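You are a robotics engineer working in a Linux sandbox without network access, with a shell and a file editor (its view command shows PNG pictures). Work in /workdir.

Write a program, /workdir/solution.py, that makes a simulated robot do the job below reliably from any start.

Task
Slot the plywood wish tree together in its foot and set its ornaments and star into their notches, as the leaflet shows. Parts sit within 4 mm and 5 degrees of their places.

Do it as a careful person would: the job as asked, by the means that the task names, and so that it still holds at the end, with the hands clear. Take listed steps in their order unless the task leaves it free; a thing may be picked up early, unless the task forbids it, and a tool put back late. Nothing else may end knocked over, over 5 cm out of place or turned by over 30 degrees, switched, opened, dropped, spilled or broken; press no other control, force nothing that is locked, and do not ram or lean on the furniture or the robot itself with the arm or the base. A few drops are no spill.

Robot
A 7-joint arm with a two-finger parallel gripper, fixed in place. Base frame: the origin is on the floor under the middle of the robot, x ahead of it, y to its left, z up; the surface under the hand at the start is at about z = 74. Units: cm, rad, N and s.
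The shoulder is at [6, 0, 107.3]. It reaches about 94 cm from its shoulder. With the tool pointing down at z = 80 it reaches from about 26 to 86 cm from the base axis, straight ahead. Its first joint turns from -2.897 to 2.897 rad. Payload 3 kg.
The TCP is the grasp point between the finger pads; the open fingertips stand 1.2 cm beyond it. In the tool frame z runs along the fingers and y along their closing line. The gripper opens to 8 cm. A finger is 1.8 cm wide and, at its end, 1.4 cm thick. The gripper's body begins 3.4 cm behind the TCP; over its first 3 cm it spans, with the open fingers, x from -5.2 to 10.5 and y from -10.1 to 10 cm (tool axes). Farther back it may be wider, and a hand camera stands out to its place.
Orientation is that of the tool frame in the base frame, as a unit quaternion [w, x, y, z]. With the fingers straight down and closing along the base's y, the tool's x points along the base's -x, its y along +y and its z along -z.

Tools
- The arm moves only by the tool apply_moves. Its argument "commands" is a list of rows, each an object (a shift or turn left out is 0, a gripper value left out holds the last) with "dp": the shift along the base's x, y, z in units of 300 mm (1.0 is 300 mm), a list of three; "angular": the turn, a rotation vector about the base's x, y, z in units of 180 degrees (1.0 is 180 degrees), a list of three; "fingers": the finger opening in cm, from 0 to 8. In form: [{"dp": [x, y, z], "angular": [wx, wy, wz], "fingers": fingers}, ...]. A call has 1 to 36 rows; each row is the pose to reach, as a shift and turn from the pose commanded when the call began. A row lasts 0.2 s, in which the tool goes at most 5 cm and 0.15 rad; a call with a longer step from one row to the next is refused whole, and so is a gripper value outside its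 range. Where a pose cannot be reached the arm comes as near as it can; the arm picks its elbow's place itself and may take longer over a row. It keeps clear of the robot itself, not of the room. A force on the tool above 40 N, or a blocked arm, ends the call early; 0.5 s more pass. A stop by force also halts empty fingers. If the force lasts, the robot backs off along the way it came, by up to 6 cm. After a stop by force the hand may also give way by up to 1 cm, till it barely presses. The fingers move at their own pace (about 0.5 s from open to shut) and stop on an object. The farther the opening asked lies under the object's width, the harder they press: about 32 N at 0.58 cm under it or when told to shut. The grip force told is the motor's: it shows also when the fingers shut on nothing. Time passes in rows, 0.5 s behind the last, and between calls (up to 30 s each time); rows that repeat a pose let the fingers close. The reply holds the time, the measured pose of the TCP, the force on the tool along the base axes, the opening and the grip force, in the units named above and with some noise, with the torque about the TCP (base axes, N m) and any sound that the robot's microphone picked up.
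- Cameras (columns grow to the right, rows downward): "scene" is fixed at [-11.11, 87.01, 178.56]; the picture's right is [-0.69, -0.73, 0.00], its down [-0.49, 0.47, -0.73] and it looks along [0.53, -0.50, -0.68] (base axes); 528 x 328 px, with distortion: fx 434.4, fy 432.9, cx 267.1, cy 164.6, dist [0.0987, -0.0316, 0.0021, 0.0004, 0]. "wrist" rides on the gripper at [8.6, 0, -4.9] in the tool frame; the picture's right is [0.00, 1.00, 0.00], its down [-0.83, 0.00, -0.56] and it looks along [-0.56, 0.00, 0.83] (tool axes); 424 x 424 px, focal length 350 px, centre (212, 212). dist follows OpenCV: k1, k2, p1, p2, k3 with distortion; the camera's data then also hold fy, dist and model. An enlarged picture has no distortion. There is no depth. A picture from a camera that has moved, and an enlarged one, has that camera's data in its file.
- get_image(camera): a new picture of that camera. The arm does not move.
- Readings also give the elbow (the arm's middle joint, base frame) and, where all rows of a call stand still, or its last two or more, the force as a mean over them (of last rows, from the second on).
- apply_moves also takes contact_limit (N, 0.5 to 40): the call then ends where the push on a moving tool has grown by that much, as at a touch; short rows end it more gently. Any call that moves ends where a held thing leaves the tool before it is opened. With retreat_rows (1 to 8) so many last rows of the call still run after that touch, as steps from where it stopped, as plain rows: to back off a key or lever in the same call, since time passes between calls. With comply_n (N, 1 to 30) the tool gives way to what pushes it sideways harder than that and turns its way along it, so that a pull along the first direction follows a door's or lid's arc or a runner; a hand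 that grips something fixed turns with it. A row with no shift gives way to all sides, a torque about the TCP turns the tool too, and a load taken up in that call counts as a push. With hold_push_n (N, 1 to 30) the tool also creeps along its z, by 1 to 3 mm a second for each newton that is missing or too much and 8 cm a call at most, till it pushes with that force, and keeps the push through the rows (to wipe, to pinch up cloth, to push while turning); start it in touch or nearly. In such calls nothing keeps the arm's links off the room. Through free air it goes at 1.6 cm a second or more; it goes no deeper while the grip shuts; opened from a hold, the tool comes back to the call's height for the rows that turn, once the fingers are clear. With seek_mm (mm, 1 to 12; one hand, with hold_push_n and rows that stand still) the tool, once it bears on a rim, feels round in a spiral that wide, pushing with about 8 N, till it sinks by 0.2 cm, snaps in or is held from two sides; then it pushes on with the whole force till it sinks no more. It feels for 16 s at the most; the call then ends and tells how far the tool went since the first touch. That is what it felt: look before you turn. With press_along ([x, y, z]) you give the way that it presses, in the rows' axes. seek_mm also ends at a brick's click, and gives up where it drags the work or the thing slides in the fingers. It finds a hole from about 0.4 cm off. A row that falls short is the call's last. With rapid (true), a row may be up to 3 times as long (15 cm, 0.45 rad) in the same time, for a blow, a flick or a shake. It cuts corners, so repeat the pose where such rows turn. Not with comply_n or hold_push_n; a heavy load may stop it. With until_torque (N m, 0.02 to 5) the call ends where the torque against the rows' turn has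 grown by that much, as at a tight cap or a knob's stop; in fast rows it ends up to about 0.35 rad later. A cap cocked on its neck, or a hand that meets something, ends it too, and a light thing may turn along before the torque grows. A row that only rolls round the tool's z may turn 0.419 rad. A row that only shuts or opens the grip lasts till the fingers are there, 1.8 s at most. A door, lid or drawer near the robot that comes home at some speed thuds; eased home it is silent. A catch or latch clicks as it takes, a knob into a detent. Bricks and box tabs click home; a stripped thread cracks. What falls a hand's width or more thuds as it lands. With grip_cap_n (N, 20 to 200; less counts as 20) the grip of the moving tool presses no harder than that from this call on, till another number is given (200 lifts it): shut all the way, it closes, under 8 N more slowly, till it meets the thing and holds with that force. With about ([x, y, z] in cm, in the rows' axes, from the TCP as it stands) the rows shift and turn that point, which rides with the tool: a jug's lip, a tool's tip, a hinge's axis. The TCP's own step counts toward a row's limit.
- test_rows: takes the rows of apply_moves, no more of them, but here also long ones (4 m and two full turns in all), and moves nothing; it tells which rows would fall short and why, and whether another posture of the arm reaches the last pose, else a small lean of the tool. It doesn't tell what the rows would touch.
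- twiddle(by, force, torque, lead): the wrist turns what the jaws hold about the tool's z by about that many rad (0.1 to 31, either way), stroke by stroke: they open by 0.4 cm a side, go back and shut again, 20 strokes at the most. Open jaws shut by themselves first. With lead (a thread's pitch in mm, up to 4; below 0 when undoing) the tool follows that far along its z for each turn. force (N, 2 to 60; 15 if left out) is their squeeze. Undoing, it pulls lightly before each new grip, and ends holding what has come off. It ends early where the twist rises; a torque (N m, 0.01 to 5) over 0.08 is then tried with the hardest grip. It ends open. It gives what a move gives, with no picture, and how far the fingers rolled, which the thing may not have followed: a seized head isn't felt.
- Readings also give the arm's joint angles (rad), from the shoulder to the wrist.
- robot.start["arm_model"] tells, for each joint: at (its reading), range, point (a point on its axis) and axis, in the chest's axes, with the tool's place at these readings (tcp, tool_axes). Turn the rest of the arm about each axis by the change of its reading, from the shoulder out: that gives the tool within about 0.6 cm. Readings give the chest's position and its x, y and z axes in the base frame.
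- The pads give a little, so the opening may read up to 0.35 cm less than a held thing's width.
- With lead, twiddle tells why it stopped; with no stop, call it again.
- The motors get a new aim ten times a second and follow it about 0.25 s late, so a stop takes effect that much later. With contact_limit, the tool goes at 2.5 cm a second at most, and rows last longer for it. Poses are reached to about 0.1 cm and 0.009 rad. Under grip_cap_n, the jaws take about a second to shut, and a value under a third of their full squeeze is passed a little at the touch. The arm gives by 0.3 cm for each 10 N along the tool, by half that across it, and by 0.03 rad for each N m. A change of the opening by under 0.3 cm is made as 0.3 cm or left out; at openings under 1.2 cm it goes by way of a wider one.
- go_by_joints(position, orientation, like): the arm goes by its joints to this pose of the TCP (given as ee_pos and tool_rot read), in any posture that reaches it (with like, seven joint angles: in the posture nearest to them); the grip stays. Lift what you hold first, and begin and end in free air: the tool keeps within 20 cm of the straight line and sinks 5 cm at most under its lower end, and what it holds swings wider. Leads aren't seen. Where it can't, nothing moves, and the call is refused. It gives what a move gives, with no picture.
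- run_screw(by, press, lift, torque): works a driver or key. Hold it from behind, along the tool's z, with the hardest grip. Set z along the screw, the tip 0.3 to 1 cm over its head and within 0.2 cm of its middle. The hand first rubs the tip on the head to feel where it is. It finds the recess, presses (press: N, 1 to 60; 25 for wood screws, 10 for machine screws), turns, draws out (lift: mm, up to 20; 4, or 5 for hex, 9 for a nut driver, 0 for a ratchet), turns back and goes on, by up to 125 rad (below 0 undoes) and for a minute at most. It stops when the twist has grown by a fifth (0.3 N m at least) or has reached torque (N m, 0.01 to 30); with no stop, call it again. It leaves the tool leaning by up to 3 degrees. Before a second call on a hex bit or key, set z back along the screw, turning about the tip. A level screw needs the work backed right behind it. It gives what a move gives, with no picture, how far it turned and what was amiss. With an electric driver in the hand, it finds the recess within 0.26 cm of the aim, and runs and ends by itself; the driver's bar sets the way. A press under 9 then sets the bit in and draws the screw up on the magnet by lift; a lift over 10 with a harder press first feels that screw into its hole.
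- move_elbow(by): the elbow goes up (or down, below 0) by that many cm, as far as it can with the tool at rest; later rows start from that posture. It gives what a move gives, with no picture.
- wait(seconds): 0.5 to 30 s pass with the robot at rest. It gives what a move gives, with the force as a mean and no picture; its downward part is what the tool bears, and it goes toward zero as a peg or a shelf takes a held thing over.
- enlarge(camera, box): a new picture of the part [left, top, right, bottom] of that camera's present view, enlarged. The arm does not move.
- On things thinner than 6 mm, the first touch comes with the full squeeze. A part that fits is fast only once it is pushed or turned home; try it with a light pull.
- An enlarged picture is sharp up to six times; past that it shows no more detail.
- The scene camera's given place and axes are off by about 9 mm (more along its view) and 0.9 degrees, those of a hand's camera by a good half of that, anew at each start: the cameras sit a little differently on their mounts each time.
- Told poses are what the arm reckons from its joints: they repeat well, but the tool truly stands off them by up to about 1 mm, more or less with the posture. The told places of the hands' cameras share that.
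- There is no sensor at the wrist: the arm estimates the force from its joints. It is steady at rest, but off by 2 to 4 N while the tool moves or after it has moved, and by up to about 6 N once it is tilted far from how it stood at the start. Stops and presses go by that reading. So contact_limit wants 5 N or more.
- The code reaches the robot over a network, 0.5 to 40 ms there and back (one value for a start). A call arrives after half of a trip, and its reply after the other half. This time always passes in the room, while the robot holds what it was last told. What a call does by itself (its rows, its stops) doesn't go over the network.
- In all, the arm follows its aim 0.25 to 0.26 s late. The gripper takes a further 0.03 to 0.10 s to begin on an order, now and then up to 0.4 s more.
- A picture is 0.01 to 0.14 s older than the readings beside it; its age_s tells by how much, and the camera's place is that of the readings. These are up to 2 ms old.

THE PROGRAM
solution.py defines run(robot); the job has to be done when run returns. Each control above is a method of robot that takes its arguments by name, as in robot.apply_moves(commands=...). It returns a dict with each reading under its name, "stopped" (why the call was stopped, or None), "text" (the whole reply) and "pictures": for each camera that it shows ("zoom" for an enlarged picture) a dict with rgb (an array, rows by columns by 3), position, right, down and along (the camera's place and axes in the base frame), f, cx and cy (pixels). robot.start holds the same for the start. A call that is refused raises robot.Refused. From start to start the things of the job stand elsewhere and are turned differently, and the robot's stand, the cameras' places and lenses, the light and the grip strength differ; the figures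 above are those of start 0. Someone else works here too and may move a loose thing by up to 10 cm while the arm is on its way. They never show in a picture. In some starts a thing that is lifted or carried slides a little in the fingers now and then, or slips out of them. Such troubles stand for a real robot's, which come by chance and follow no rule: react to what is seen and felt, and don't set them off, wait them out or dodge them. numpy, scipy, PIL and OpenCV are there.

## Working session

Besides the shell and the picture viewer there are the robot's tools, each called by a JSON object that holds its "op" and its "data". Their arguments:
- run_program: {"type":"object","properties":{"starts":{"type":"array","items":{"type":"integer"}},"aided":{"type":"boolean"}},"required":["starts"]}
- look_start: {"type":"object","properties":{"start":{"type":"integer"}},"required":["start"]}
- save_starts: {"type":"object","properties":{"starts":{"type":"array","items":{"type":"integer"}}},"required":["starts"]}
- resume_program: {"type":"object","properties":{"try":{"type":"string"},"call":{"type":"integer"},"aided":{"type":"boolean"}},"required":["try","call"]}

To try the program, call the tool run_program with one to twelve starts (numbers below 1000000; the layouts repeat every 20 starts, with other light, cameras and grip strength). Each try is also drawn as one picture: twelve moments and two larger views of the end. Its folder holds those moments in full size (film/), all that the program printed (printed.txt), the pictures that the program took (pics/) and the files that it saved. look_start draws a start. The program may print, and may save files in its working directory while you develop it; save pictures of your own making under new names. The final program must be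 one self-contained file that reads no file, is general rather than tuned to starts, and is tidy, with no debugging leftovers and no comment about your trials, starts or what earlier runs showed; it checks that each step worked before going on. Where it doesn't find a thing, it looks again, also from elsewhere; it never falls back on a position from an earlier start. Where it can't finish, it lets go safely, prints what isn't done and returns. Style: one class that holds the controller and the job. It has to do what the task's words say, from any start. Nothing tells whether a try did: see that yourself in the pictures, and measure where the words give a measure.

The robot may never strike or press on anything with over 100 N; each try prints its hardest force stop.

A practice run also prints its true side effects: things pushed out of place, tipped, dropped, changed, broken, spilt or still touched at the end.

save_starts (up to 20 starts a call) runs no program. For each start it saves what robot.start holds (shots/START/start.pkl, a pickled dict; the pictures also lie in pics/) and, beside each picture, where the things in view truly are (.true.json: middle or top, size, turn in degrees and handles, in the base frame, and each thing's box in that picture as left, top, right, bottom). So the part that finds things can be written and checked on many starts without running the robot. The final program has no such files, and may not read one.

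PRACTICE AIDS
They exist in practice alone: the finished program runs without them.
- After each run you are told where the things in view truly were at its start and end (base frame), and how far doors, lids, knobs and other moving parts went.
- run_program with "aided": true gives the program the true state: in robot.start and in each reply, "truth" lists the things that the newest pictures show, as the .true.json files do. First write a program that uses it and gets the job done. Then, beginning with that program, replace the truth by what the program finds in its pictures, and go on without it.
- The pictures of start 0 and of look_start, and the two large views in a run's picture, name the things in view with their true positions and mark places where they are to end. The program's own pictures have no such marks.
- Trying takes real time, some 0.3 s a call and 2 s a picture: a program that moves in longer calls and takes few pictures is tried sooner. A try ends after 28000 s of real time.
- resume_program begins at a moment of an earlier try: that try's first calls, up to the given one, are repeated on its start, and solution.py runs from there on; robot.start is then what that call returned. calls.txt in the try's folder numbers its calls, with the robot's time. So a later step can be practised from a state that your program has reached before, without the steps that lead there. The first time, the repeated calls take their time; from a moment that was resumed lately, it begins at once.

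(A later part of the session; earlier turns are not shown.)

```bash
cd /workdir; cat dev/p1_head.py dev/p0_arm.py
```

```text
"""Slots the plywood wish tree together and sets its ornaments and star, as the leaflet shows.

Every thing is a flat slab of known outline. The wrist camera finds a slab by its colour and
measures it by laying the outline on the picture's edges: on the table, in the hand and on the
tree. Parts are held by their cut edges, which keeps the wide hand off the tree and turns their
face to the camera. The tree is turned on the table to bring its far branches within reach.

Units are cm and rad; poses are 4 x 4 matrices in the base frame. In a part's own frame x runs
across it, y up from its lower end and z out of its face.
"""
from contextlib import suppress
from itertools import chain, islice, product
from types import SimpleNamespace

import cv2
import numpy as np
from scipy.optimize import least_squares
from scipy.spatial.transform import Rotation

UP = np.array([0.0, 0.0, 1.0])
SDF_CELL = 0.05


def pose(position=(0, 0, 0), rotation=np.eye(3)):
    result = np.eye(4)
    result[:3, :3], result[:3, 3] = rotation, position
    return result


def turn(axis, angle):
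    return pose(rotation=Rotation.from_euler(axis, angle).as_matrix())


def inverse(frame):
    return pose(-frame[:3, :3].T @ frame[:3, 3], frame[:3, :3].T)


def apply(frame, points):
    return np.asarray(points, float) @ frame[:3, :3].T + frame[:3, 3]


def rotation_vector(matrix):
    return Rotation.from_matrix(matrix[:3, :3]).as_rotvec()


def rotation_matrix(vector):
    return cv2.Rodrigues(np.asarray(vector, float))[0]


def shifted(frame, shift):
    return pose(shift) @ frame


def wrap(angle):
    return (angle + np.pi) % (2 * np.pi) - np.pi


def bearing(vector):
    return np.arctan2(vector[1], vector[0])


def mirrored(half):
    """The closed outline of a symmetric part from its right half, listed from the bottom up."""
    return half + [(-x, y) for x, y in reversed(half)]


def rectangle(width, height):
    return mirrored([(width / 2, -height / 2), (width / 2, height / 2)])


def slab(thickness, *loops, grain=0.5):
    """A flat shape from its outline (anticlockwise) and holes (clockwise).

    It holds points and outward normals along the rim, points inside the face, a cloud of
    surface points about `grain` apart, and a grid of signed distances to the outline.
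    """
    loops = [np.array(loop, float) for loop in loops]
    rim, normals = [], []
    for loop in loops:
        for start, end in zip(loop, np.roll(loop, -1, axis=0)):
            length = np.linalg.norm(end - start)
            count = max(1, int(length / (grain / 5)))
            for share in (np.arange(count) + 0.5) / count if length > 0.12 else ():
                rim.append(start + share * (end - start))
                normals.append(np.array([end[1] - start[1], start[0] - end[0]]) / length)
    rim, corner = np.array(rim), loops[0].min(0) - 3
    face = np.zeros(((loops[0].max(0) + 3 - corner) / SDF_CELL).astype(int)[::-1], np.uint8)
    cv2.fillPoly(face, [np.round((loop - corner) / SDF_CELL).astype(np.int32) for loop in loops], 1)
    distance = SDF_CELL * (cv2.distanceTransform(1 - face, cv2.DIST_L2, 5)
                           - cv2.distanceTransform(face, cv2.DIST_L2, 5))
    stride = int(grain / SDF_CELL)
    inner = np.argwhere(distance[::stride, ::stride] < -0.2)[:, ::-1] * stride * SDF_CELL + corner
    wall = np.vstack([rim[::5], *loops])
    layers = np.linspace(-0.5, 0.5, int(thickness / grain) + 2) * thickness
    cloud = [np.c_[points, np.full(len(points), z)]
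             for points, heights in ((wall, layers), (inner[::2], layers[[0, -1]])) for z in heights]
    centre = np.append(inner.mean(0), 0)
    return SimpleNamespace(half=thickness / 2, outline=loops[0], rim=rim, normals=np.array(normals),
                           inner=inner, cloud=np.vstack(cloud), distance=distance, corner=corner,
                           centre=centre, radius=np.linalg.norm(wall - centre[:2], axis=1).max())


def outline_distance(shape, points):
    """Signed distance of points (x, y in the shape's frame) from its outline; below 0 inside."""
    cells = np.round((points[..., :2] - shape.corner) / SDF_CELL)
    within = np.clip(cells, 0, np.array(shape.distance.shape[::-1]) - 1).astype(int)
    return (shape.distance[within[..., 1], within[..., 0]]
            + SDF_CELL * np.linalg.norm(cells - within, axis=-1))


def thin_out(count, most):
    return np.unique(np.linspace(0, count - 1, min(count, most)).astype(int))


def colour_code(rgb):
    """Red against green, green against blue, and brightness, all on a log scale."""
    logs = np.log(rgb + 8)
    return np.stack([logs[..., 0] - logs[..., 1], logs[..., 1] - logs[..., 2], logs.mean(-1)], -1)


def likeness(codes, colour, tolerance):
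    return np.exp(-0.5 * (((codes - colour) / tolerance) ** 2).sum(-1))


def sample(image, pixels):
    pixels = np.nan_to_num(pixels).astype(np.float32)
    return cv2.remap(image, pixels[..., 0], pixels[..., 1], cv2.INTER_LINEAR)


# The kit. Both panels share their lower branches; each half outline starts on the middle line.
PLY = 0.6
LOWER_TIERS = [(10.8, 2.7), (10.8, 5.48), (9.73, 5.67), (9.53, 5.4), (9.53, 4.6), (8.87, 4.6), (8.87, 5.43),
               (8.6, 5.86), (7.8, 6.0), (4.4, 9.0), (7.2, 8.5), (7.2, 11.2)]
TOP_TIER = [(4.3, 11.7), (2.0, 14.2), (3.8, 13.9)]
ORNAMENT_SLOT = [(0.33, 1.3), (0.33, 0.32), (0.54, 0)]
OUTLINES = {
    'light': [(3.8, 0), (4.0, 0.33), (4.0, 3.58), *LOWER_TIERS, (6.12, 11.39), (5.93, 11.12), (5.93, 10.3),
              (5.27, 10.3), (5.27, 11.14), (5.02, 11.57), *TOP_TIER, (1.3, 16.6), (0.53, 16.6),
              (0.33, 16.28), (0.33, 9.2)],
    'dark': [(0.33, 9.22), (0.33, 0.37), (0.53, 0), (2.4, 0), (2.6, 0.35), (2.6, 3.6), *LOWER_TIERS, *TOP_TIER,
             (1.1, 18.0), (1.1, 20.3), (0.53, 20.3), (0.33, 19.98), (0.33, 19.2)],
    'ball': [*ORNAMENT_SLOT, (0.98, 0.1), (1.47, 0.47), (1.82, 0.93), (2.02, 1.41), (2.08, 1.93), (2.0, 2.6),
             (1.61, 3.32), (1.07, 3.76), (0.5, 4.0), (0.5, 4.5)],
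    'bell': [*ORNAMENT_SLOT, (2.1, 0), (2.1, 0.4), (1.6, 1.1), (1.4, 2.8), (1.1, 3.5), (0.4, 3.9), (0.4, 4.5)],
    'parcel': [*ORNAMENT_SLOT, (1.7, 0), (1.7, 3.2), (0.5, 3.2), (1.3, 3.8), (1.0, 4.4), (0, 3.8)],
    'star': [(0.33, 2.0), (0.33, 1.0), (0.53, 0.72), (0.53, 0.57), (1.46, 0), (1.91, 0), (1.44, 1.97),
             (2.85, 3.18), (2.85, 3.51), (0.89, 3.66), (0.14, 5.47)],
}
CROSS = mirrored([(0.34, -2.68), (0.34, -0.34), (4.08, -0.34), (4.08, 0.34), (0.34, 0.34), (0.34, 2.68)])
SHAPES = {kind: slab(PLY, mirrored(half), grain=0.5 if kind in ('light', 'dark') else 0.25)
          for kind, half in OUTLINES.items()}
SHAPES.update(foot=slab(2.6, rectangle(14, 14), CROSS[::-1]), holder=slab(2.4, rectangle(12, 7)),
              long_rack=slab(1.6, rectangle(26.4, 4.5)), short_rack=slab(1.6, rectangle(19.8, 4.5)),
              leaflet=slab(0.2, rectangle(42, 29.7), grain=2.0))

PANELS = 'light', 'dark'
ORNAMENTS = 'ball', 'bell', 'star', 'parcel'
RACK_SLOTS = {'long_rack': (-9.9, -3.3, 3.3, 9.9), 'short_rack': (-6.6, 0, 6.6)}


def new_thing(kind, place):
    return SimpleNamespace(kind=kind, shape=SHAPES[kind], pose=place, quality=0.0, stand=None)


def middle_of(thing):
    return apply(thing.pose, thing.shape.centre)


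def among(thing, group):
    return any(thing is member for member in group)


# Face colours as colour codes less the table's, with their tolerances.
WOOD = (0.02, 0.16, 0.35), (0.1, 0.1, 0.2)
COLOURS = {'light': ((-0.44, 0.63, -0.3), (0.16, 0.25, 1)), 'dark': ((-0.76, 0.29, -0.9), (0.22, 0.2, 1)),
           'ball': ((1.2, 0.1, -0.8), (0.4, 0.3, 1)), 'bell': ((-0.62, -0.68, -0.55), (0.25, 0.3, 1)),
           'star': ((0.15, 1.27, -0.3), (0.15, 0.4, 1)), 'parcel': ((-0.1, -0.08, 0.4), (0.06, 0.07, 0.3)),
           'leaflet': ((-0.14, -0.13, 0.55), (0.08, 0.08, 0.25)),
           'foot': WOOD, 'holder': WOOD, 'long_rack': WOOD, 'short_rack': WOOD}
SHADES = {'parcel': (0.6, 1.2, 1.9)}  # The white parcel is all but the table's colour when in the shade.

# Ways to rest: the ranges of the face's slope, of the turn in its plane and of the height over the table.
FLAT = (0, 0), (0, 0), (0, 0)
STANDING = (np.pi / 2, np.pi / 2), (0, 0), (0.75, 0.75)
LEANING = (1.1, 1.1), (0, 0), (0, 0)
FALLEN = (0, 1.6), (-np.pi, np.pi), (0, 2.6)

# How far a fit may shift and turn a thing, along and about the axes that are given with it.
ON_TABLE = 2, 2, 1, 0.01, 0.01, 0.3
UPRIGHT = 2, 2, 0.5, 0.02, 0.02, 0.3
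FREE = 2, 2, 2, 0.3, 0.3, 0.3
IN_SLOT = 0.4, 0.4, 0.15, 0.04, 0.04, 0.08
IN_HAND = 0.5, 0.2, 0.5, 0.05, 0.1, 0.015
LYING = 1, 1, 0.03, 0.005, 0.005, 0.3
IN_SEAT = 0.5, 0.5, 0.5, 0.1, 0.1, 0.1
SWUNG = 2, 2, 0.15, 0.003, 0.003, 0.3
NUDGED = 1, 1, 0.1, 0.002, 0.002, 0.05
SLID = 1, 0.4, 1, 0.2, 0.2, 0.05

# The hand, in the tool frame.
FINGER = slab(1.85, [(0, -3.4), (2.6, -3.4), (2.6, -2.3), (1.48, -0.55), (1.48, 1.2), (0, 1.2)], grain=0.3)
SIDE_ON = turn('x', np.pi / 2)
HAND = [(slab(20.5, mirrored([(3, -10.5), (2.5, -8), (1.85, -3.4)]), grain=1.0), SIDE_ON),
        (slab(2.8, [(-5.2, -8.2), (3, -10), (9, -8.4), (11, -6.9), (9.5, -4.8), (7.5, -6.1), (0, -4.4),
                    (-5.2, -4.4)], grain=0.7), SIDE_ON),
        (slab(3.5, [(8.8 * np.cos(a), 8.8 * np.sin(a)) for a in np.arange(12) * np.pi / 6], grain=1.5),
         pose((0, 0, -12.75))),
        (slab(14, [(5.5 * np.cos(a), 5.5 * np.sin(a)) for a in np.arange(12) * np.pi / 6], grain=1.5),
         pose((0, 0, -21)))]
PADDING = 0.5
DOWNWARD = turn('y', np.pi)
CAMERA_PITCH = 0.6
ACROSS = turn('y', np.pi / 2)
FACES = np.eye(4), turn('y', np.pi)

# Points on the finger pads (tool x, z) that a grip may use.
MIDDLE, TIP, CORNER = (0, 0.33), (0, 1.2), (-0.78, 1.06)
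BEFORE_FACE = pose(rotation=[[0, -1, 0], [0, 0, -1], [1, 0, 0]])


def new_grip(tool, width, opening, shallow=False, rock=np.eye(4)):
    """A hold: the tool's pose on the part as it is taken, and as it is carried after the lift.

    A shallow hold reaches down to whatever the part lies on.
    """
    return SimpleNamespace(tool=tool, carried=tool, lift=2.5, width=width, opening=opening,
                           shallow=shallow, rock=rock)


def grips(height, pad, width, opening, tilts, rocks=(0,)):
    """Holds on a part's cut edges: the pads' point lies at the height and the camera is before the face.

    The hand leans toward the face by a tilt. A rock leans it sideways, and the part follows as the
    fingers close. Both are in degrees.
    """
    point = pose((0, height, 0))
    return [new_grip(point @ turn('x', np.radians(tilt)) @ BEFORE_FACE @ pose((-pad[0], 0, -pad[1])),
                     width, opening, pad is CORNER, point @ turn('z', np.radians(rock)) @ inverse(point))
            for rock, tilt in product(rocks, tilts)]


def lying_grips(*places):
    """Slanted holds on a lying part, at a height and width each, from which it can still be set in."""
    return [grip for height, width in places
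            for grip in grips(height, CORNER, width, min(8, width + 1), (50, 60))]


def hanging_grip():
    """A hold from above on a lying panel's top branches, about which it swings down as it is lifted."""
    taken, carried = grips(13.9, (0, 0.9), 7.55, 8, (90, 36))
    taken.shallow, taken.carried, taken.lift = True, carried.tool, 16
    return taken


# The holds from which each part can be set in, in order of preference. A bell's tapering body would
# be squeezed out of the fingers, so it is held by its cap.
ROCKS = 8, -8, 15, -15
GRIPS = {
    'light': grips(13.9, MIDDLE, 7.55, 8, (10, 20, 28, 36, 45, 52)) + [hanging_grip()],
    'dark': grips(19.15, MIDDLE, 2.2, 4, (0, 10, 20, 30, 40)) + [hanging_grip()],
    'ball': grips(2.15, MIDDLE, 4.15, 5.2, (30, 36)) + grips(4.07, TIP, 1.0, 2.2, (18, 26))
            + grips(4.17, TIP, 1.0, 2.2, (18,), ROCKS) + lying_grips((1.95, 4.15)),
    'bell': grips(3.98, TIP, 0.8, 2.2, (18, 26)) + grips(4.08, TIP, 0.8, 2.2, (18,), ROCKS)
            + lying_grips((0.3, 4.2), (4.45, 0.8)),
    'parcel': grips(2.6, MIDDLE, 3.4, 4.2, (25, 18, 32)) + grips(2.6, MIDDLE, 3.4, 3.9, (25, 18))
              + lying_grips((2.3, 3.4)),
    'star': grips(3.35, MIDDLE, 5.7, 6.5, (10, 0, 20, 30)) + lying_grips((3.35, 5.7)),
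}

# Pairs of opposite edges by which a fallen part can be moved: middle (x, y), direction in degrees, width.
BRANCH_ENDS = [(-10.3, 4.15, 90, 2.85), (10.3, 4.15, 90, 2.85)]
PINCHES = {
    'light': [(0, 13.9, 0, 7.55), *BRANCH_ENDS],
    'dark': [(0, 2.6, 0, 5.2), (0, 19.15, 0, 2.2), (0, 13.9, 0, 7.55), *BRANCH_ENDS],
    'ball': [(0, 1.95, 0, 4.15), (0, 2.25, 90, 4.5), (0, 1.95, 25, 4.15), (0, 1.95, -25, 4.15)],
    'bell': [(0, 2.25, 90, 4.5), (0, 0.2, 0, 4.2), (0, 4.8, 0, 0.8)],
    'parcel': [(0, 2.0, 0, 3.4), (0, 2.2, 90, 4.35), (0, 0.6, 0, 3.4)],
    'star': [(0, 3.35, 0, 5.7), (0, 2.9, 90, 5.15), (0.85, 2.73, 108, 5.7), (-0.85, 2.73, 72, 5.7),
             (0.52, 1.72, 36, 5.7), (-0.52, 1.72, 144, 5.7)],
}


# How the hand may lean from straight down, about its y and x, to press on a fallen part.
LEANS = (0, 0), (0.35, 0), (-0.35, 0), (0, 0.35), (0, -0.35), (-0.7, 0), (-0.35, 0.3), (-0.35, -0.3), (-1.0, 0)


def turning_grip(top, tilt):
    """A hold on both faces of a panel's top, which does not twist out of the fingers."""
    return new_grip(pose((0, top - 2.1, 0)) @ ACROSS @ turn('x', np.radians(tilt)) @ BEFORE_FACE, PLY, 2.4)


def star_of_shifts(*lengths):
    return [np.zeros(3)] + [length * turn('z', k * np.pi / 4)[:3, 0] for length in lengths for k in range(8)]


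# How the hand may step aside as it rises, a fallen part be drawn out, and the tree be slid as it is turned.
SIDEWAYS = star_of_shifts(6)
PULLS = star_of_shifts(5)[1:]
SHIFTS = star_of_shifts(1.5, 3, 4.5)

# The leaflet's steps. A seat: the part, its pose on the foot, and the heights above that from which
# it is lined up, one for each slot that it has to enter on its way down.
ON_FOOT = {'light': pose((0, 0, -0.3)) @ SIDE_ON, 'dark': pose((0, 0, -0.3)) @ SIDE_ON @ ACROSS}
STEPS = [
    [('light', ON_FOOT['light'], (2.9,))],
    [('dark', ON_FOOT['dark'], (17.9, 8.7, 2.9))],
    [(kind, ON_FOOT[panel] @ pose((x, 3.3, 0)) @ ACROSS, (3.5,))
     for kind, panel in (('bell', 'dark'), ('ball', 'light')) for x in (-9.2, 9.2)],
    [('parcel', ON_FOOT['light'] @ pose((x, 9.0, 0)) @ ACROSS, (3.5,)) for x in (-5.6, 5.6)],
    [('star', ON_FOOT['dark'] @ pose((0, 17.2, 0)) @ ACROSS, (4.0,))],
]


class NoWay(RuntimeError):
    """The arm cannot get to a pose, or not in the posture that it has."""


class WishTree:
    """The controller and the job. A step that fails raises RuntimeError and is taken up again."""

    def __init__(self, robot):
        self.robot, self.reading = robot, robot.start
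        self.aim = self.tool()
        self.opening = 8.0

        model = robot.start['arm_model']
        chest = pose(robot.start['chest position'], np.transpose(robot.start['chest axes']))
        self.rest_angles = np.array(model['at'])
        self.joint_axes = np.array(model['axis']) @ chest[:3, :3].T
        self.joint_points = apply(chest, model['point'])
        self.rest_tool = chest @ pose(model['tcp'], np.transpose(model['tool_axes']))
        self.joint_limits = np.transpose(model['range']) + [[0.12], [-0.12]]
        self.joint_limits[0, 3] = 0.72  # Below this the elbow is all but straight.
        self.shoulder = self.joint_points[0]
        self.hand_cloud = np.vstack([apply(place, shape.cloud) for shape, place in HAND])

        self.camera_in_tool = inverse(self.aim) @ self.camera_pose(robot.start['pictures']['wrist'])
        self.camera_error = np.eye(4)
        self.table, self.table_tint = 74.0, None
        self.random = np.random.default_rng(0)

        self.things, self.overview, self.foot = [], [], None
        self.held = self.in_hand = self.grip = None
        self.trouble_spot, self.tree_in_doubt = None, False
        self.homes, self.tried_grips = {}, []
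        self.steps = [[SimpleNamespace(kind=kind, offset=offset, gates=gates, on_tree=True,
                                       part=None, checked=False)
                       for kind, offset, gates in step] for step in STEPS]
        self.seats = list(chain(*self.steps))

    # ------------------------------------------------------------------ the arm

    def tool(self):
        w, x, y, z = self.reading['tool_rot']
        return pose(self.reading['ee_pos'], Rotation.from_quat([x, y, z, w]).as_matrix())

    def azimuth(self, point):
        return bearing(point - self.shoulder)

    def stance(self, tool):
        """A tool pose as position, lean from straight down, and heading within the wrist's range."""
        axis = np.cross(-UP, tool[:3, 2])
        lean = axis / (np.linalg.norm(axis) + 1e-9) * np.arccos(np.clip(-tool[2, 2], -1, 1))
        middle = self.azimuth(tool[:3, 3]) + np.pi / 4
        return np.r_[tool[:3, 3], lean, middle + wrap(bearing(rotation_matrix(-lean) @ -tool[:3, 0]) - middle)]

    def awkwardness(self, tool):
        """How far the hand is turned from looking away from the robot."""
        return abs(self.stance(tool)[6] - self.azimuth(tool[:3, 3]) - 0.3)

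    def posture(self, tool):
        """Joint angles that reach the pose with room to spare, or None."""
        ahead = self.azimuth(tool[:3, 3])
        angles = np.clip([ahead, 0.2, 0, 1.8, 0, 1.0, ahead - self.stance(tool)[6]], *self.joint_limits)
        for _ in range(40):
            frame, axes, points = np.eye(4), [], []
            for angle, axis, point in zip(angles - self.rest_angles, self.joint_axes, self.joint_points):
                axes.append(frame[:3, :3] @ axis)
                points.append(apply(frame, point))
                rotation = rotation_matrix(axis * angle)
                frame = frame @ pose(point - rotation @ point, rotation)
            frame = frame @ self.rest_tool
            miss = np.r_[(tool - frame)[:3, 3] / 30, rotation_vector(tool[:3, :3] @ frame[:3, :3].T)]
            if np.linalg.norm(miss) < 0.002:
                return angles if angles[5] > 0.2 else None  # A straight wrist flips over.
            slopes = np.c_[np.cross(axes, frame[:3, 3] - points) / 30, axes]
            step = slopes @ np.linalg.solve(slopes.T @ slopes + 0.001 * np.eye(6), miss)
            angles = np.clip(angles + step * min(1, 0.4 / np.abs(step).max()), *self.joint_limits)
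        return None

    def gap(self, points, padding, others):
        """The least distance between padded points and the things; 3 cm and more count alike."""
        least = 3.0
        for thing in others:
            local = apply(inverse(thing.pose), points)
            beyond = np.abs(local[:, 2]) - thing.shape.half
            near = (beyond < 4) & (np.abs(local - thing.shape.centre).max(1) < thing.shape.radius + 4)
            if near.any():
                sides = np.c_[outline_distance(thing.shape, local[near]), beyond[near]]
                distance = np.linalg.norm(np.maximum(sides, 0), axis=1) + np.minimum(sides.max(1), 0)
                least = min(least, (distance - padding[near]).min())
        return least

    def hand_points(self, opening, load=None):
        """Points in the tool frame on the hand and on a load that it holds, and the padding of each."""
        clouds = [apply(finger.pose, FINGER.cloud) for finger in self.fingers(np.eye(4), opening)]
        if load:
            clouds.append(apply(self.in_hand, load.shape.cloud))
        points = np.vstack([self.hand_cloud, *clouds])
        return points, PADDING * (np.arange(len(points)) < len(self.hand_cloud))

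    def clearance(self, tool, opening, spared=(), load=None):
        """How far the hand and its load keep off the table and all but the spared things."""
        points, padding = self.hand_points(opening, load)
        points = apply(tool, points)
        others = [thing for thing in self.things if thing is not load and not among(thing, spared)]
        return min((points[:, 2] - padding).min() - self.table, self.gap(points, padding, others))

    def line(self, start, goal, pace=4.0, short=False):
        """Poses, one a row, that ease from one pose to the other at up to `pace` cm a row.

        The hand turns within the wrist's range or, if so told, the short way round.
        """
        first = self.stance(start)
        change = self.stance(goal) - first
        if short:
            change[6] = wrap(change[6])
        turning = np.linalg.norm(change[3:6]) + abs(change[6])
        count = int(np.ceil(np.pi / 2 * max(np.linalg.norm(change[:3]) / pace, turning / 0.13, 1e-3)))
        stances = first + change * (1 - np.cos(np.arange(1, count + 1) * np.pi / count))[:, None] / 2
        return [pose(s[:3], rotation_matrix(s[3:6])) @ turn('z', s[6]) @ DOWNWARD for s in stances]

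    def rows(self, poses):
        rows, turned = [], np.zeros(3)
        for target in poses:
            short = rotation_vector(target @ inverse(self.aim)) / np.pi
            long = short * (1 - 2 / (np.linalg.norm(short) + 1e-9))
            turned = min(short, long, key=lambda vector: np.linalg.norm(vector - turned))
            rows.append({'dp': ((target - self.aim)[:3, 3] / 30).tolist(), 'angular': turned.tolist(),
                         'fingers': self.opening})
        return rows

    def follow(self, poses, rest=1):
        """Runs through the poses and rests at the last; raises if the arm is stopped or loses its load."""
        poses = list(poses) + [poses[-1]] * rest
        for first in range(0, len(poses), 20):
            batch = poses[first:first + 20]
            self.reading = self.robot.apply_moves(commands=self.rows(batch))
            off = inverse(batch[-1]) @ self.tool()
            astray = np.linalg.norm(off[:3, 3]) > 1.0 or np.linalg.norm(rotation_vector(off)) > 0.06
            self.aim = self.tool() if self.reading['stopped'] or astray else batch[-1]
            stopped = self.reading['stopped']
            if self.held:
                if stopped:  # Let the fingers settle before they are read.
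                    self.reading = self.robot.apply_moves(commands=self.rows([self.aim] * 3))
                self.held.pose = self.tool() @ self.in_hand
                if self.reading['width'] < 0.4:
                    self.lose(self.held)
            if stopped:
                raise RuntimeError(stopped)
            if astray:
                raise NoWay('the arm fell short of its pose')

    def move(self, goal, pace=1.0, rest=1):
        self.follow(self.line(self.aim, goal, pace, short=True), rest)

    def feel(self, poses, **control):
        """Runs through the poses under one of the robot's force controls, and eases off where that ends."""
        self.reading = self.robot.apply_moves(commands=self.rows(poses), **control)
        self.reading = self.robot.apply_moves(commands=self.rows([shifted(self.aim, 0.6 * UP)] * 3))
        self.aim = self.tool()

    def set_fingers(self, opening):
        self.opening = float(opening)
        self.follow([self.aim], rest=3)

    def drawn_in(self, tool, extra):
        """The pose, drawn toward the shoulder as far as reaching it takes, and by `extra` more."""
        inward = np.append((self.shoulder - tool[:3, 3])[:2], 0)
        for distance in np.arange(0, np.linalg.norm(inward) - 32, 2.0):
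            if self.posture(shifted(tool, inward / np.linalg.norm(inward) * distance)) is not None:
                return shifted(tool, inward / np.linalg.norm(inward) * (distance + extra))
        return tool

    def routes(self, goal):
        """Ways to the goal that keep clear of the known things, the plainest and lowest first."""
        opening = self.opening if self.held is None else self.reading['width']
        ends = [self.aim, goal]
        end_gaps = [self.clearance(end, opening, load=self.held) for end in ends]

        def clear(first, last, growth):
            return all(self.clearance(tool, opening, load=self.held)
                       >= min(1.5, *(gap - 0.3 + growth * np.linalg.norm((tool - end)[:3, 3])
                                     for gap, end in zip(end_gaps, ends)))
                       for tool in self.line(first, last, pace=2.5))

        if clear(*ends, 0.1):
            yield self.line(*ends)
        for extra, asides, growth in ((0, 1, 0.1), (5, 1, 0.1), (0, 9, 0.06), (12, 1, 0.1), (0, 9, 0.01)):
            for level in (10, 15, 20, 26, 32, 38, 44):
                corners = []
                for end in ends:
                    rise = UP * max(0, self.table + level - end[2, 3])
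                    options = (self.drawn_in(shifted(end, rise + aside), extra) for aside in SIDEWAYS[:asides])
                    corners += islice((corner for corner in options if clear(end, corner, growth)), 1)
                if len(corners) == 2 and clear(*corners, growth):
                    yield self.line(self.aim, corners[0]) + self.line(*corners) + self.line(corners[1], goal)

    def in_reach(self, poses):
        reply = self.robot.test_rows(commands=self.rows([poses[k] for k in thin_out(len(poses), 30)]))
        return 'fall short' not in reply['text']

    def perch(self, azimuth, heading, pitch=0.7):
        """A pose high over the table's near part, where the arm is free and at its ease."""
        return (pose(self.shoulder * (1, 1, 0)) @ turn('z', azimuth) @ pose((39, 0, self.table + 44))
                @ turn('z', heading - azimuth) @ turn('y', CAMERA_PITCH - pitch) @ DOWNWARD)

    def high_above(self, tool):
        return self.perch(self.azimuth(tool[:3, 3]), self.stance(tool)[6])

    def rise(self):
        """Takes the hand up into free air, by a way that the arm's present posture allows."""
        lifted = (shifted(self.aim, UP * (self.table + level - self.aim[2, 3]) + aside)
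                  for level, aside in product((44, 36, 30), SIDEWAYS))
        for goal in chain([self.high_above(self.aim)], lifted):
            for route in islice(self.routes(goal), 2):
                if self.in_reach(route):
                    return self.follow(route)
        raise NoWay('no way up into free air')

    def unwind(self, goal):
        """Takes the arm through free air to high above the goal, and there into its plainest posture."""
        self.rise()
        free = self.high_above(goal)
        angles = self.posture(free)
        if angles is not None:
            x, y, z, w = Rotation.from_matrix(free[:3, :3]).as_quat()
            with suppress(self.robot.Refused):
                self.reading = self.robot.go_by_joints(position=free[:3, 3].tolist(), orientation=[w, x, y, z],
                                                       like=angles.tolist())
                self.aim = self.tool() if self.reading['stopped'] else free

    def travel(self, goal, then=()):
        """Goes to the goal round the known things, in a posture that also reaches the poses `then`."""
        for attempt in range(3):
            if attempt:
                self.unwind(goal)
            route = next((way for way in islice(self.routes(goal), 10) if self.in_reach(way + list(then))), None)
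            if route:
                with suppress(NoWay):
                    return self.follow(route, rest=2)
        raise NoWay('found no free way for the arm')
```

```bash
cd /workdir; cat dev/p2_vision.py; cat dev/tail.py
```

```text
    # ------------------------------------------------------------------ seeing

    def camera_pose(self, picture):
        axes = np.c_[picture['right'], picture['down'], picture['along']]
        return pose(picture['position'], Rotation.from_matrix(axes).as_matrix())

    def make_view(self, picture):
        """A wrist picture with what is needed to measure in it."""
        camera = self.camera_pose(picture)
        tool = camera @ inverse(self.camera_in_tool)
        rgb = cv2.GaussianBlur(picture['rgb'].astype(np.float32), (0, 0), 0.6)
        if self.table_tint is None:
            codes = colour_code(rgb).reshape(-1, 3)
            self.table_tint = np.median(codes[(codes > (0.06, 0.06, 4.2)).all(1), :2], axis=0)
        return SimpleNamespace(rgb=rgb, camera=camera, tool=tool, f=picture['f'],
                               centre=np.array([picture['cx'], picture['cy']]) - 0.5,
                               fingers=self.fingers(tool, self.reading['width']))

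    def fingers(self, tool, opening):
        side = pose((0, opening / 2, 0), [[0, 0, 1], [1, 0, 0], [0, 1, 0]])
        return [SimpleNamespace(shape=FINGER, pose=tool @ turn('z', angle) @ side) for angle in (0, np.pi)]

    def eye(self, view):
        return view.camera @ self.camera_error

    def project(self, view, points):
        seen = apply(inverse(self.eye(view)), points)
        return view.centre + view.f * seen[..., :2] / np.maximum(seen[..., 2:], 0.1)

    def rays(self, view, pixels):
        return np.c_[(pixels - view.centre) / view.f, np.ones(len(pixels))] @ self.eye(view)[:3, :3].T

    def visible(self, view, points, own):
        """Which points lie in the picture with no other known thing in front of them."""
        pixels = self.project(view, points)
        seen = ((pixels > 5) & (pixels < np.array(view.rgb.shape[1::-1]) - 6)).all(1)
        for other in self.things + view.fingers:
            local = inverse(other.pose)
            origin = apply(local, self.eye(view)[:3, 3])
            ray = apply(local, points) - origin
            passing = np.linalg.norm(np.cross(ray, other.shape.centre - origin), axis=1)
            if other is not own and (passing < (other.shape.radius + 1) * np.linalg.norm(ray, axis=1)).any():
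                faces = (other.shape.half + 0.12) * np.array([[-1], [1]])
                enter, leave = np.clip((faces - origin[2]) / (ray[:, 2] + 1e-9), 0, 1)
                within = origin + np.linspace(enter, leave, 7)[..., None] * ray
                seen &= (enter == leave) | (outline_distance(other.shape, within) > 0.04).all(0)
        return seen

    def codes(self, view):
        """The view's colour codes less those of the table."""
        codes = colour_code(view.rgb) - np.append(self.table_tint, 0).astype(np.float32)
        table = np.abs(codes[..., :2]).max(-1) < 0.05
        codes[..., 2] -= np.median(codes[table, 2] if table.mean() > 0.1 else codes[..., 2])
        return codes

    def find_edges(self, thing, view, reach):
        """Looks up to `reach` to both sides of the thing's outline for the edge of its face.

        Gives the outline points in sight, their normals in the picture, the edge's offset along
        these in pixels (NaN where there is none) and the pixels per cm; None if too little shows.
        """
        shape = thing.shape
        sight = apply(inverse(thing.pose), self.eye(view)[:3, 3]) - shape.centre
        if abs(sight[2]) < 0.2 * np.linalg.norm(sight):
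            return None

        def on_face(points, side=np.sign(sight[2])):
            return apply(thing.pose, np.c_[points, np.full(len(points), side * shape.half)])

        deep = shape.inner[outline_distance(shape, shape.inner) < -min(reach, 0.1 * shape.radius)]
        inner = on_face(deep[thin_out(len(deep), 300)])
        inner = inner[self.visible(view, inner, thing)]
        chosen = np.flatnonzero(self.visible(view, on_face(shape.rim - 0.08 * shape.normals), thing))
        if len(inner) < 8 or len(chosen) < 15:
            return None
        chosen = chosen[thin_out(len(chosen), 300)]
        rim, normals = shape.rim[chosen], shape.normals[chosen]
        points = on_face(rim)
        pixels = self.project(view, points)
        along = self.project(view, on_face(rim + 0.01 * normals[:, ::-1] * (-1, 1))) - pixels
        along /= np.linalg.norm(along, axis=1, keepdims=True) + 1e-9
        outward = along[:, ::-1] * (1, -1) * -np.sign(sight[2])
        scale = view.f / np.linalg.norm(sight)

        colour, tolerance = map(np.array, COLOURS[thing.kind])
        codes = colour_code(sample(view.rgb, self.project(view, inner)[None])[0])
        fitting = likeness(codes[:, :2] - self.table_tint, colour[:2], np.maximum(tolerance[:2], 0.15)) > 0.15
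        if fitting.mean() < 0.25:
            return points, outward, np.full(len(points), np.nan), scale
        nearest = np.linalg.norm(points[:, None] - inner[fitting], axis=-1).argsort(1)[:, :15]
        colour = np.median(codes[fitting][nearest], axis=1, keepdims=True)

        span = max(reach * scale, 2.5)
        step = max(1.0, span / 16)
        offsets = np.arange(-np.ceil(span / step) - 3, np.ceil(span / step) + 4) * step
        line = pixels[:, None] + offsets[:, None] * outward[:, None]

        def scan(line):
            profile = np.mean([sample(view.rgb, line + side * along[:, None]) for side in (-1, 0, 1)], axis=0)
            codes = colour_code(profile)
            change = (((codes[:, 4:-2] - codes[:, 2:-4]) / tolerance) ** 2).sum(-1)
            return profile, likeness(codes, colour, tolerance * (1, 1, 1.5)), change / (change + 1.5)

        profile, alike, sharp = scan(line)
        score = (alike[:, :-6] + alike[:, 1:-5]) / 2 * sharp * (1 - 0.3 * np.abs(offsets[3:-3]) / span)
        if COLOURS[thing.kind] is WOOD:
            # A block's side wall looks like its top, so the top's edge needs the wall's edge behind it.
            wall = ((self.project(view, on_face(rim, -np.sign(sight[2]))) - pixels) * outward).sum(1)
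            behind = scan(line + (wall[:, None] * outward)[:, None])[2]
            score *= np.where(((wall > 1) & (wall < 2 * span + 2))[:, None], behind, 1)
        best = score.argmax(1)

        window = profile[np.arange(len(best))[:, None], best[:, None] + np.arange(1, 7)]
        opponent = window @ np.array([[1, 0, 0.12], [-1, 1, 0.12], [0, -1, 0.12]])
        departure = np.linalg.norm(opponent - opponent[:, :1], axis=-1)
        departure /= departure.max(1, keepdims=True) + 1e-6
        after = np.maximum((departure > 0.5).argmax(1), 1)
        low, high = (departure[np.arange(len(best)), after + k] for k in (-1, 0))
        found = offsets[best + after] + step * (0.5 - low) / np.maximum(high - low, 1e-6)
        return points, outward, np.where(score.max(1) > 0.12, found, np.nan), scale

    def fit(self, group, views, freedom, axes=np.eye(3), reach=0.8):
        """Moves the things, as one body, till their outlines lie on the edges in the views.

        Gives the share of the visible outline that was matched.
        """
        pivot = middle_of(group[0])
        frame = np.kron(np.eye(2), axes)
        stiffness = frame @ np.diag(np.power(freedom, -2.0)) @ frame.T
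        moved, quality = np.zeros(6), 0.0
        for span in np.maximum(reach * np.array([1, 1, 0.6, 0.35, 0.2, 0.1, 0.05]), 0.06):
            rows, shown = [np.zeros((0, 9))], 0
            for view in views:
                eye = self.eye(view)
                for edges in filter(None, (self.find_edges(thing, view, span) for thing in group)):
                    points, outward, miss, scale = edges
                    seen = apply(inverse(eye), points)
                    slope = np.c_[outward, -(outward * seen[:, :2]).sum(1) / seen[:, 2]]
                    slope = slope @ eye[:3, :3].T * view.f / seen[:, 2:]
                    limits = np.tile([max(0.4, 0.012 * scale), span * scale], (len(miss), 1))
                    rows.append(np.c_[slope, np.cross(points - pivot, slope), miss, limits][np.isfinite(miss)])
                    shown += len(miss)
            rows = np.vstack(rows)
            if len(rows) < 12:
                return 0.0
            slopes, (misses, noise, window) = rows[:, :6], rows[:, 6:].T
            step = np.zeros(6)
            for narrowing in (0.6, 0.4, 0.25, 0.15):
                width = np.maximum(2 * noise, narrowing * window)
                weighted = slopes.T * 0.15 / noise ** 2 / (1 + ((misses - slopes @ step) / width) ** 2) ** 2
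                step = np.linalg.solve(weighted @ slopes + stiffness, weighted @ misses - stiffness @ moved)
            motion = pose(pivot + step[:3], rotation_matrix(step[3:])) @ pose(-pivot)
            moved, pivot = moved + step, pivot + step[:3]
            for thing in group:
                thing.pose = motion @ thing.pose
            quality = (np.abs(misses - slopes @ step) < 3 * noise).sum() / shown
        return quality

    def in_sight(self, thing, view):
        edges = self.find_edges(thing, view, 0.1)
        return edges is not None and len(edges[0]) > 0.2 * min(300, len(thing.shape.rim))

    def solve_camera(self, foot, sightings):
        """Finds how the camera truly sits on the hand from the foot's pose as seen from several sides."""
        start = pose(foot.pose[:3, 3]) @ turn('z', bearing(foot.pose[:3, 0]))

        def unpack(x):
            return pose(x[:3], rotation_matrix(x[3:6])), shifted(start, x[6:9]) @ turn('z', x[9])

        def misfit(x):
            error, place = unpack(x)
            gaps = [inverse(place) @ camera @ error @ seen for camera, seen in sightings]
            return np.concatenate([x[:6] / (0.6, 0.6, 1.2, 0.01, 0.01, 0.01), [place[2, 3] - self.table - 1.3],
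                                   *(np.r_[gap[:3, 3] / 0.06, rotation_vector(gap) / 0.002] for gap in gaps)])

        solution = least_squares(misfit, np.zeros(10), loss='soft_l1', f_scale=2)
        self.camera_error, foot.pose = unpack(solution.x)
        self.table = foot.pose[2, 3] - foot.shape.half
        return np.sqrt(np.mean(solution.fun ** 2))

    def guess_poses(self, kind, view, resting, near=None, taken=()):
        """Poses at which the kind's outline covers its colour in the view, the best first."""
        shape, eye = SHAPES[kind], self.eye(view)[:3, 3]
        codes, (hue, tolerance) = self.codes(view), COLOURS[kind]
        colour = np.max([likeness(codes, np.multiply(hue, shade), tolerance) for shade in SHADES.get(kind, [1])],
                        axis=0).astype(np.float32)
        for other in taken:
            rim = np.c_[other.shape.outline, np.zeros(len(other.shape.outline))]
            both = [self.project(view, apply(other.pose, rim + (0, 0, z * other.shape.half))) for z in (-1, 1)]
            cv2.fillPoly(colour, [np.clip(both[0], -999, 999).astype(np.int32)], 0)
            cv2.fillPoly(colour, [np.clip(both[1], -999, 999).astype(np.int32)], 0)
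        seeds = np.argwhere(cv2.blur(colour, (3, 3)) > 0.6)[:, ::-1]
        if len(seeds) < 20:
            return []
        random = self.random
        rim = thin_out(len(shape.rim), 50)
        margin = min(0.25 + 0.03 * shape.radius, 0.6) * shape.normals[rim]
        probes = np.vstack([shape.rim[rim] - margin, shape.inner[thin_out(len(shape.inner), 30)],
                            shape.rim[rim] + margin]) - shape.centre[:2]
        signs = np.where(np.arange(len(probes)) < len(probes) - len(rim), 1 / 80, -1 / 65)
        low, high = np.array([(-np.inf, np.inf)] * 3 + list(resting)).T

        def place(guesses):
            turns = Rotation.from_euler('ZXZ', guesses[:, 2:5]).as_matrix()
            depth = ((shape.outline - shape.centre[:2]) @ turns[:, 2, :2].T).min(0)
            face = shape.half * np.where(turns[:, 2, 2] > 0.8, 1, 0)
            height = self.table + guesses[:, 5] - depth + shape.half * np.abs(turns[:, 2, 2]) + face
            rays = self.rays(view, guesses[:, :2])
            centres = eye + rays * ((height - eye[2]) / np.minimum(rays[:, 2], -0.02))[:, None]
            return turns, centres

        count = 20000 if resting is FALLEN else 6000
        guesses = np.c_[seeds[random.integers(len(seeds), size=count)], random.uniform(-np.pi, np.pi, count),
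                        random.uniform(low[3:], high[3:], (count, 3))]
        if resting is FALLEN:
            guesses[::2, 3] *= 0.15
        for spread in (1, 0.6, 0.35, 0.2, 0):
            turns, centres = place(guesses)
            points = centres[:, None] + probes @ turns[:, :, :2].transpose(0, 2, 1)
            scores = sample(colour, self.project(view, points)) @ signs
            if near is not None:
                scores -= np.linalg.norm(centres[:, :2] - near[0][:2], axis=1) > near[1]
            order = np.argsort(-scores)
            if spread:
                cells = np.round(np.c_[centres[:, :2] / shape.radius * 3, guesses[:, 2] + guesses[:, 4]][order])
                kept = order[np.sort(np.unique(cells, axis=0, return_index=True)[1])[:40]]
                pixel = 0.15 * shape.radius * view.f / np.linalg.norm(centres[kept] - eye, axis=1)
                jitter = np.c_[pixel, pixel, np.tile([0.2, 0.15, 0.2, 0.5], (len(kept), 1))] * spread
                trials = guesses[kept] + jitter * random.normal(size=(60, len(kept), 6))
                guesses = np.clip(np.vstack([guesses[kept], *trials]), low, high)
        poses = []
        for k in order[scores[order] > max(0.15, 0.6 * scores.max())][:600]:
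            facing = np.sign(turns[k, :, 2] @ (eye - centres[k]))
            found = pose(centres[k], turns[k]) @ pose(-shape.centre - (0, 0, facing * shape.half))
            if all(np.linalg.norm(centres[k] - centre) > 0.5 * shape.radius
                   or abs(turns[k, :, 0] @ across) < 0.9 for _, centre, across in poses):
                poses.append((found, centres[k], turns[k, :, 0]))
        return [found for found, _, _ in poses[:4]]

    def detect(self, kind, view, resting, near=None):
        """The best match of the kind in the view that is not a thing known already, or None."""
        freedom = FREE if resting is FALLEN else UPRIGHT if resting is STANDING else ON_TABLE
        taken = [thing for thing in self.things
                 if COLOURS[thing.kind] == COLOURS[kind] or (kind, thing.kind) == ('parcel', 'leaflet')]
        best = None
        for guess in self.guess_poses(kind, view, resting, near, taken):
            thing = new_thing(kind, guess)
            thing.quality = self.fit([thing], [view], freedom, reach=0.25 + 0.05 * thing.shape.radius)
            rim = apply(thing.pose, np.c_[thing.shape.rim, np.full(len(thing.shape.rim), thing.shape.half)])
            if self.visible(view, rim, thing).mean() > 0.45 and (best is None or thing.quality > best.quality):
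                best = thing
        return best


# ---- development logging
import pickle as _pk, time as _tm, traceback as _tb
np.set_printoptions(precision=2, suppress=True, linewidth=200)
DROPS, NDROPS, SEED = [], 0, 0
class Dev(WishTree):
    def __init__(s, robot):
        s.f = open('log.txt', 'w'); s.n = 0; s.depth = 0; s.quiet = 0; s.views = []; s.lined = np.eye(4)
        super().__init__(robot)
        s.rng = np.random.default_rng(int(robot.start['pictures']['wrist']['rgb'].sum()) + SEED); s.carry = 0
        s.drops = [str(k) for k in s.rng.permutation(DROPS)[:NDROPS]]
    def pick(s, *a):
        s.carry = 1
        try: super().pick(*a)
        finally: s.carry = 0
    def log(s, *a):
        print('%4.0f' % s.reading['time'], ' ' * s.depth, *a, file=s.f, flush=True)
    def make_view(s, pic):
        v = super().make_view(pic); v.n = s.n; s.n += 1
        s.views.append(dict(pic=pic, width=s.reading['width'], things=[(t.kind, t.pose) for t in s.things], err=s.camera_error, tint=s.table_tint, table=s.table, fits=[]))
        return v
    def detect(s, kind, view, *a, **k):
        s.quiet += 1; r = super().detect(kind, view, *a, **k); s.quiet -= 1
        if r is not None and r.quality > 0.45: s.log('detect', kind, 'v%d' % view.n, '%.2f' % r.quality, r.pose[:3, 3])
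        return r
    def fit(s, group, views, *a, **k):
        b = group[0].pose; q = super().fit(group, views, *a, **k)
        if not s.quiet and a[0] is not SLID and (q > 0.55 or a[0] is not IN_SLOT):
            g = group[0]; c = g.shape.centre
            d = np.linalg.norm(apply(g.pose, c) - apply(b, c)); r = np.degrees(np.linalg.norm(rotation_vector(g.pose @ inverse(b))))
            s.log('fit' if d > 0.25 or r > 2 or q < 0.72 else '  ok', g.kind + '+' * (len(group) > 1), 'v%d' % views[0].n, '%.2f' % q, g.pose[:3, 3], 'd%.2f r%.1f' % (d, r))
            s.views[views[0].n]['fits'].append([(t.kind, t.pose) for t in group])
        return q
    def follow(s, poses, rest=1):
        if s.held and s.held.kind in s.drops and len(poses) > 12 and s.carry == 0:
            s.drops.remove(s.held.kind); k = int(s.rng.integers(1, len(poses) - 3)); poses = list(poses)
            if k > 12: super().follow(poses[:k - 12], 0); poses = poses[k - 12:]; k = 12
            rows = s.rows(poses[:k + 3])
            for r in rows[k:]: r['fingers'] = min(8, s.reading['width'] + 1.2)
            s.reading = s.robot.apply_moves(commands=rows); s.aim = s.tool(); s.log('FORCED DROP', s.held.kind, np.array(s.reading['ee_pos']))
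            poses = [s.aim] * 3
        try: super().follow(poses, rest)
        finally:
            r = s.reading
            s.log('  at', np.array(r['ee_pos']), 'e', (s.tool() - poses[-1])[:3, 3], (1000 * rotation_vector(s.tool() @ inverse(poses[-1]))).astype(int), 'F', r['ft_force'], 'w', r['width'], *(['q', np.array(r['joint angles'])] if len(poses) > 6 else []), r['stopped'] or '')
    def feel(s, poses, **k):
        am = s.robot.apply_moves; first = []
        r = am(commands=s.rows(poses), **k); s.log('FEEL', np.array(r['ee_pos']), r['ft_force'], r['text'][:200].replace('\n', ' '))
        s.reading = am(commands=s.rows([shifted(s.aim, 0.6 * UP)] * 3)); s.aim = s.tool()
    def line_up(s, seat):
        s.lined = super().line_up(seat); return s.lined
    def in_reach(s, poses):
        reply = s.robot.test_rows(commands=s.rows([poses[k] for k in thin_out(len(poses), 30)]))
        if 'fall short' in reply['text']: s.log('TEST', reply['text'])
        return 'fall short' not in reply['text']
def _wrap(name):
    orig = getattr(Dev, name)
    def f(s, *a, **k):
        s.log('>' + name, *[getattr(x, 'kind', None) or ('w%.1f/%.0f' % (x.width, np.degrees(np.arctan2(-x.tool[2, 2], -x.tool[1, 2]))) if hasattr(x, 'opening') else '%.2f' % x if isinstance(x, float) else '') for x in a]); s.depth += 1
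        try:
            r = orig(s, *a, **k)
            if name == 'sink': s.log('<sink', 'x %.2f z %.2f yaw %.3f h %.2f' % (r[0][0, 3], r[0][2, 3], rotation_vector(r[0])[1], (s.held.pose - a[0])[2, 3]), 'aim', (inverse(s.lined) @ a[0])[[0, 2], 3])
            if isinstance(r, (float, bool, np.bool_)): s.log('<' + name, round(float(r), 2))
            return r
        except RuntimeError as e:
            if not hasattr(e, 'told'): s.log('!!', name, e); e.told = 1
            raise
        finally: s.depth -= 1
    setattr(Dev, name, f)
for _n in 'survey calibrate solve_camera read_rack examine turn_tree pick insert enter check_seat put_down sink drag unwind search search_seat lying_places_ recover verify lay_down find_tree put_back'.split():
    if hasattr(WishTree, _n): _wrap(_n)
def run(robot):
    d = Dev(robot)
    try: d.run()
    except Exception:
        print(_tb.format_exc().splitlines()[-1]); open('trace.txt', 'w').write(_tb.format_exc())
    print('filled', ''.join(x.kind[:2] + ' ' if x.part else '-- ' for x in d.seats))
    _pk.dump(dict(views=d.views, start=robot.start, things=[(t.kind, t.pose) for t in d.things]), open('views.pkl', 'wb'))
```

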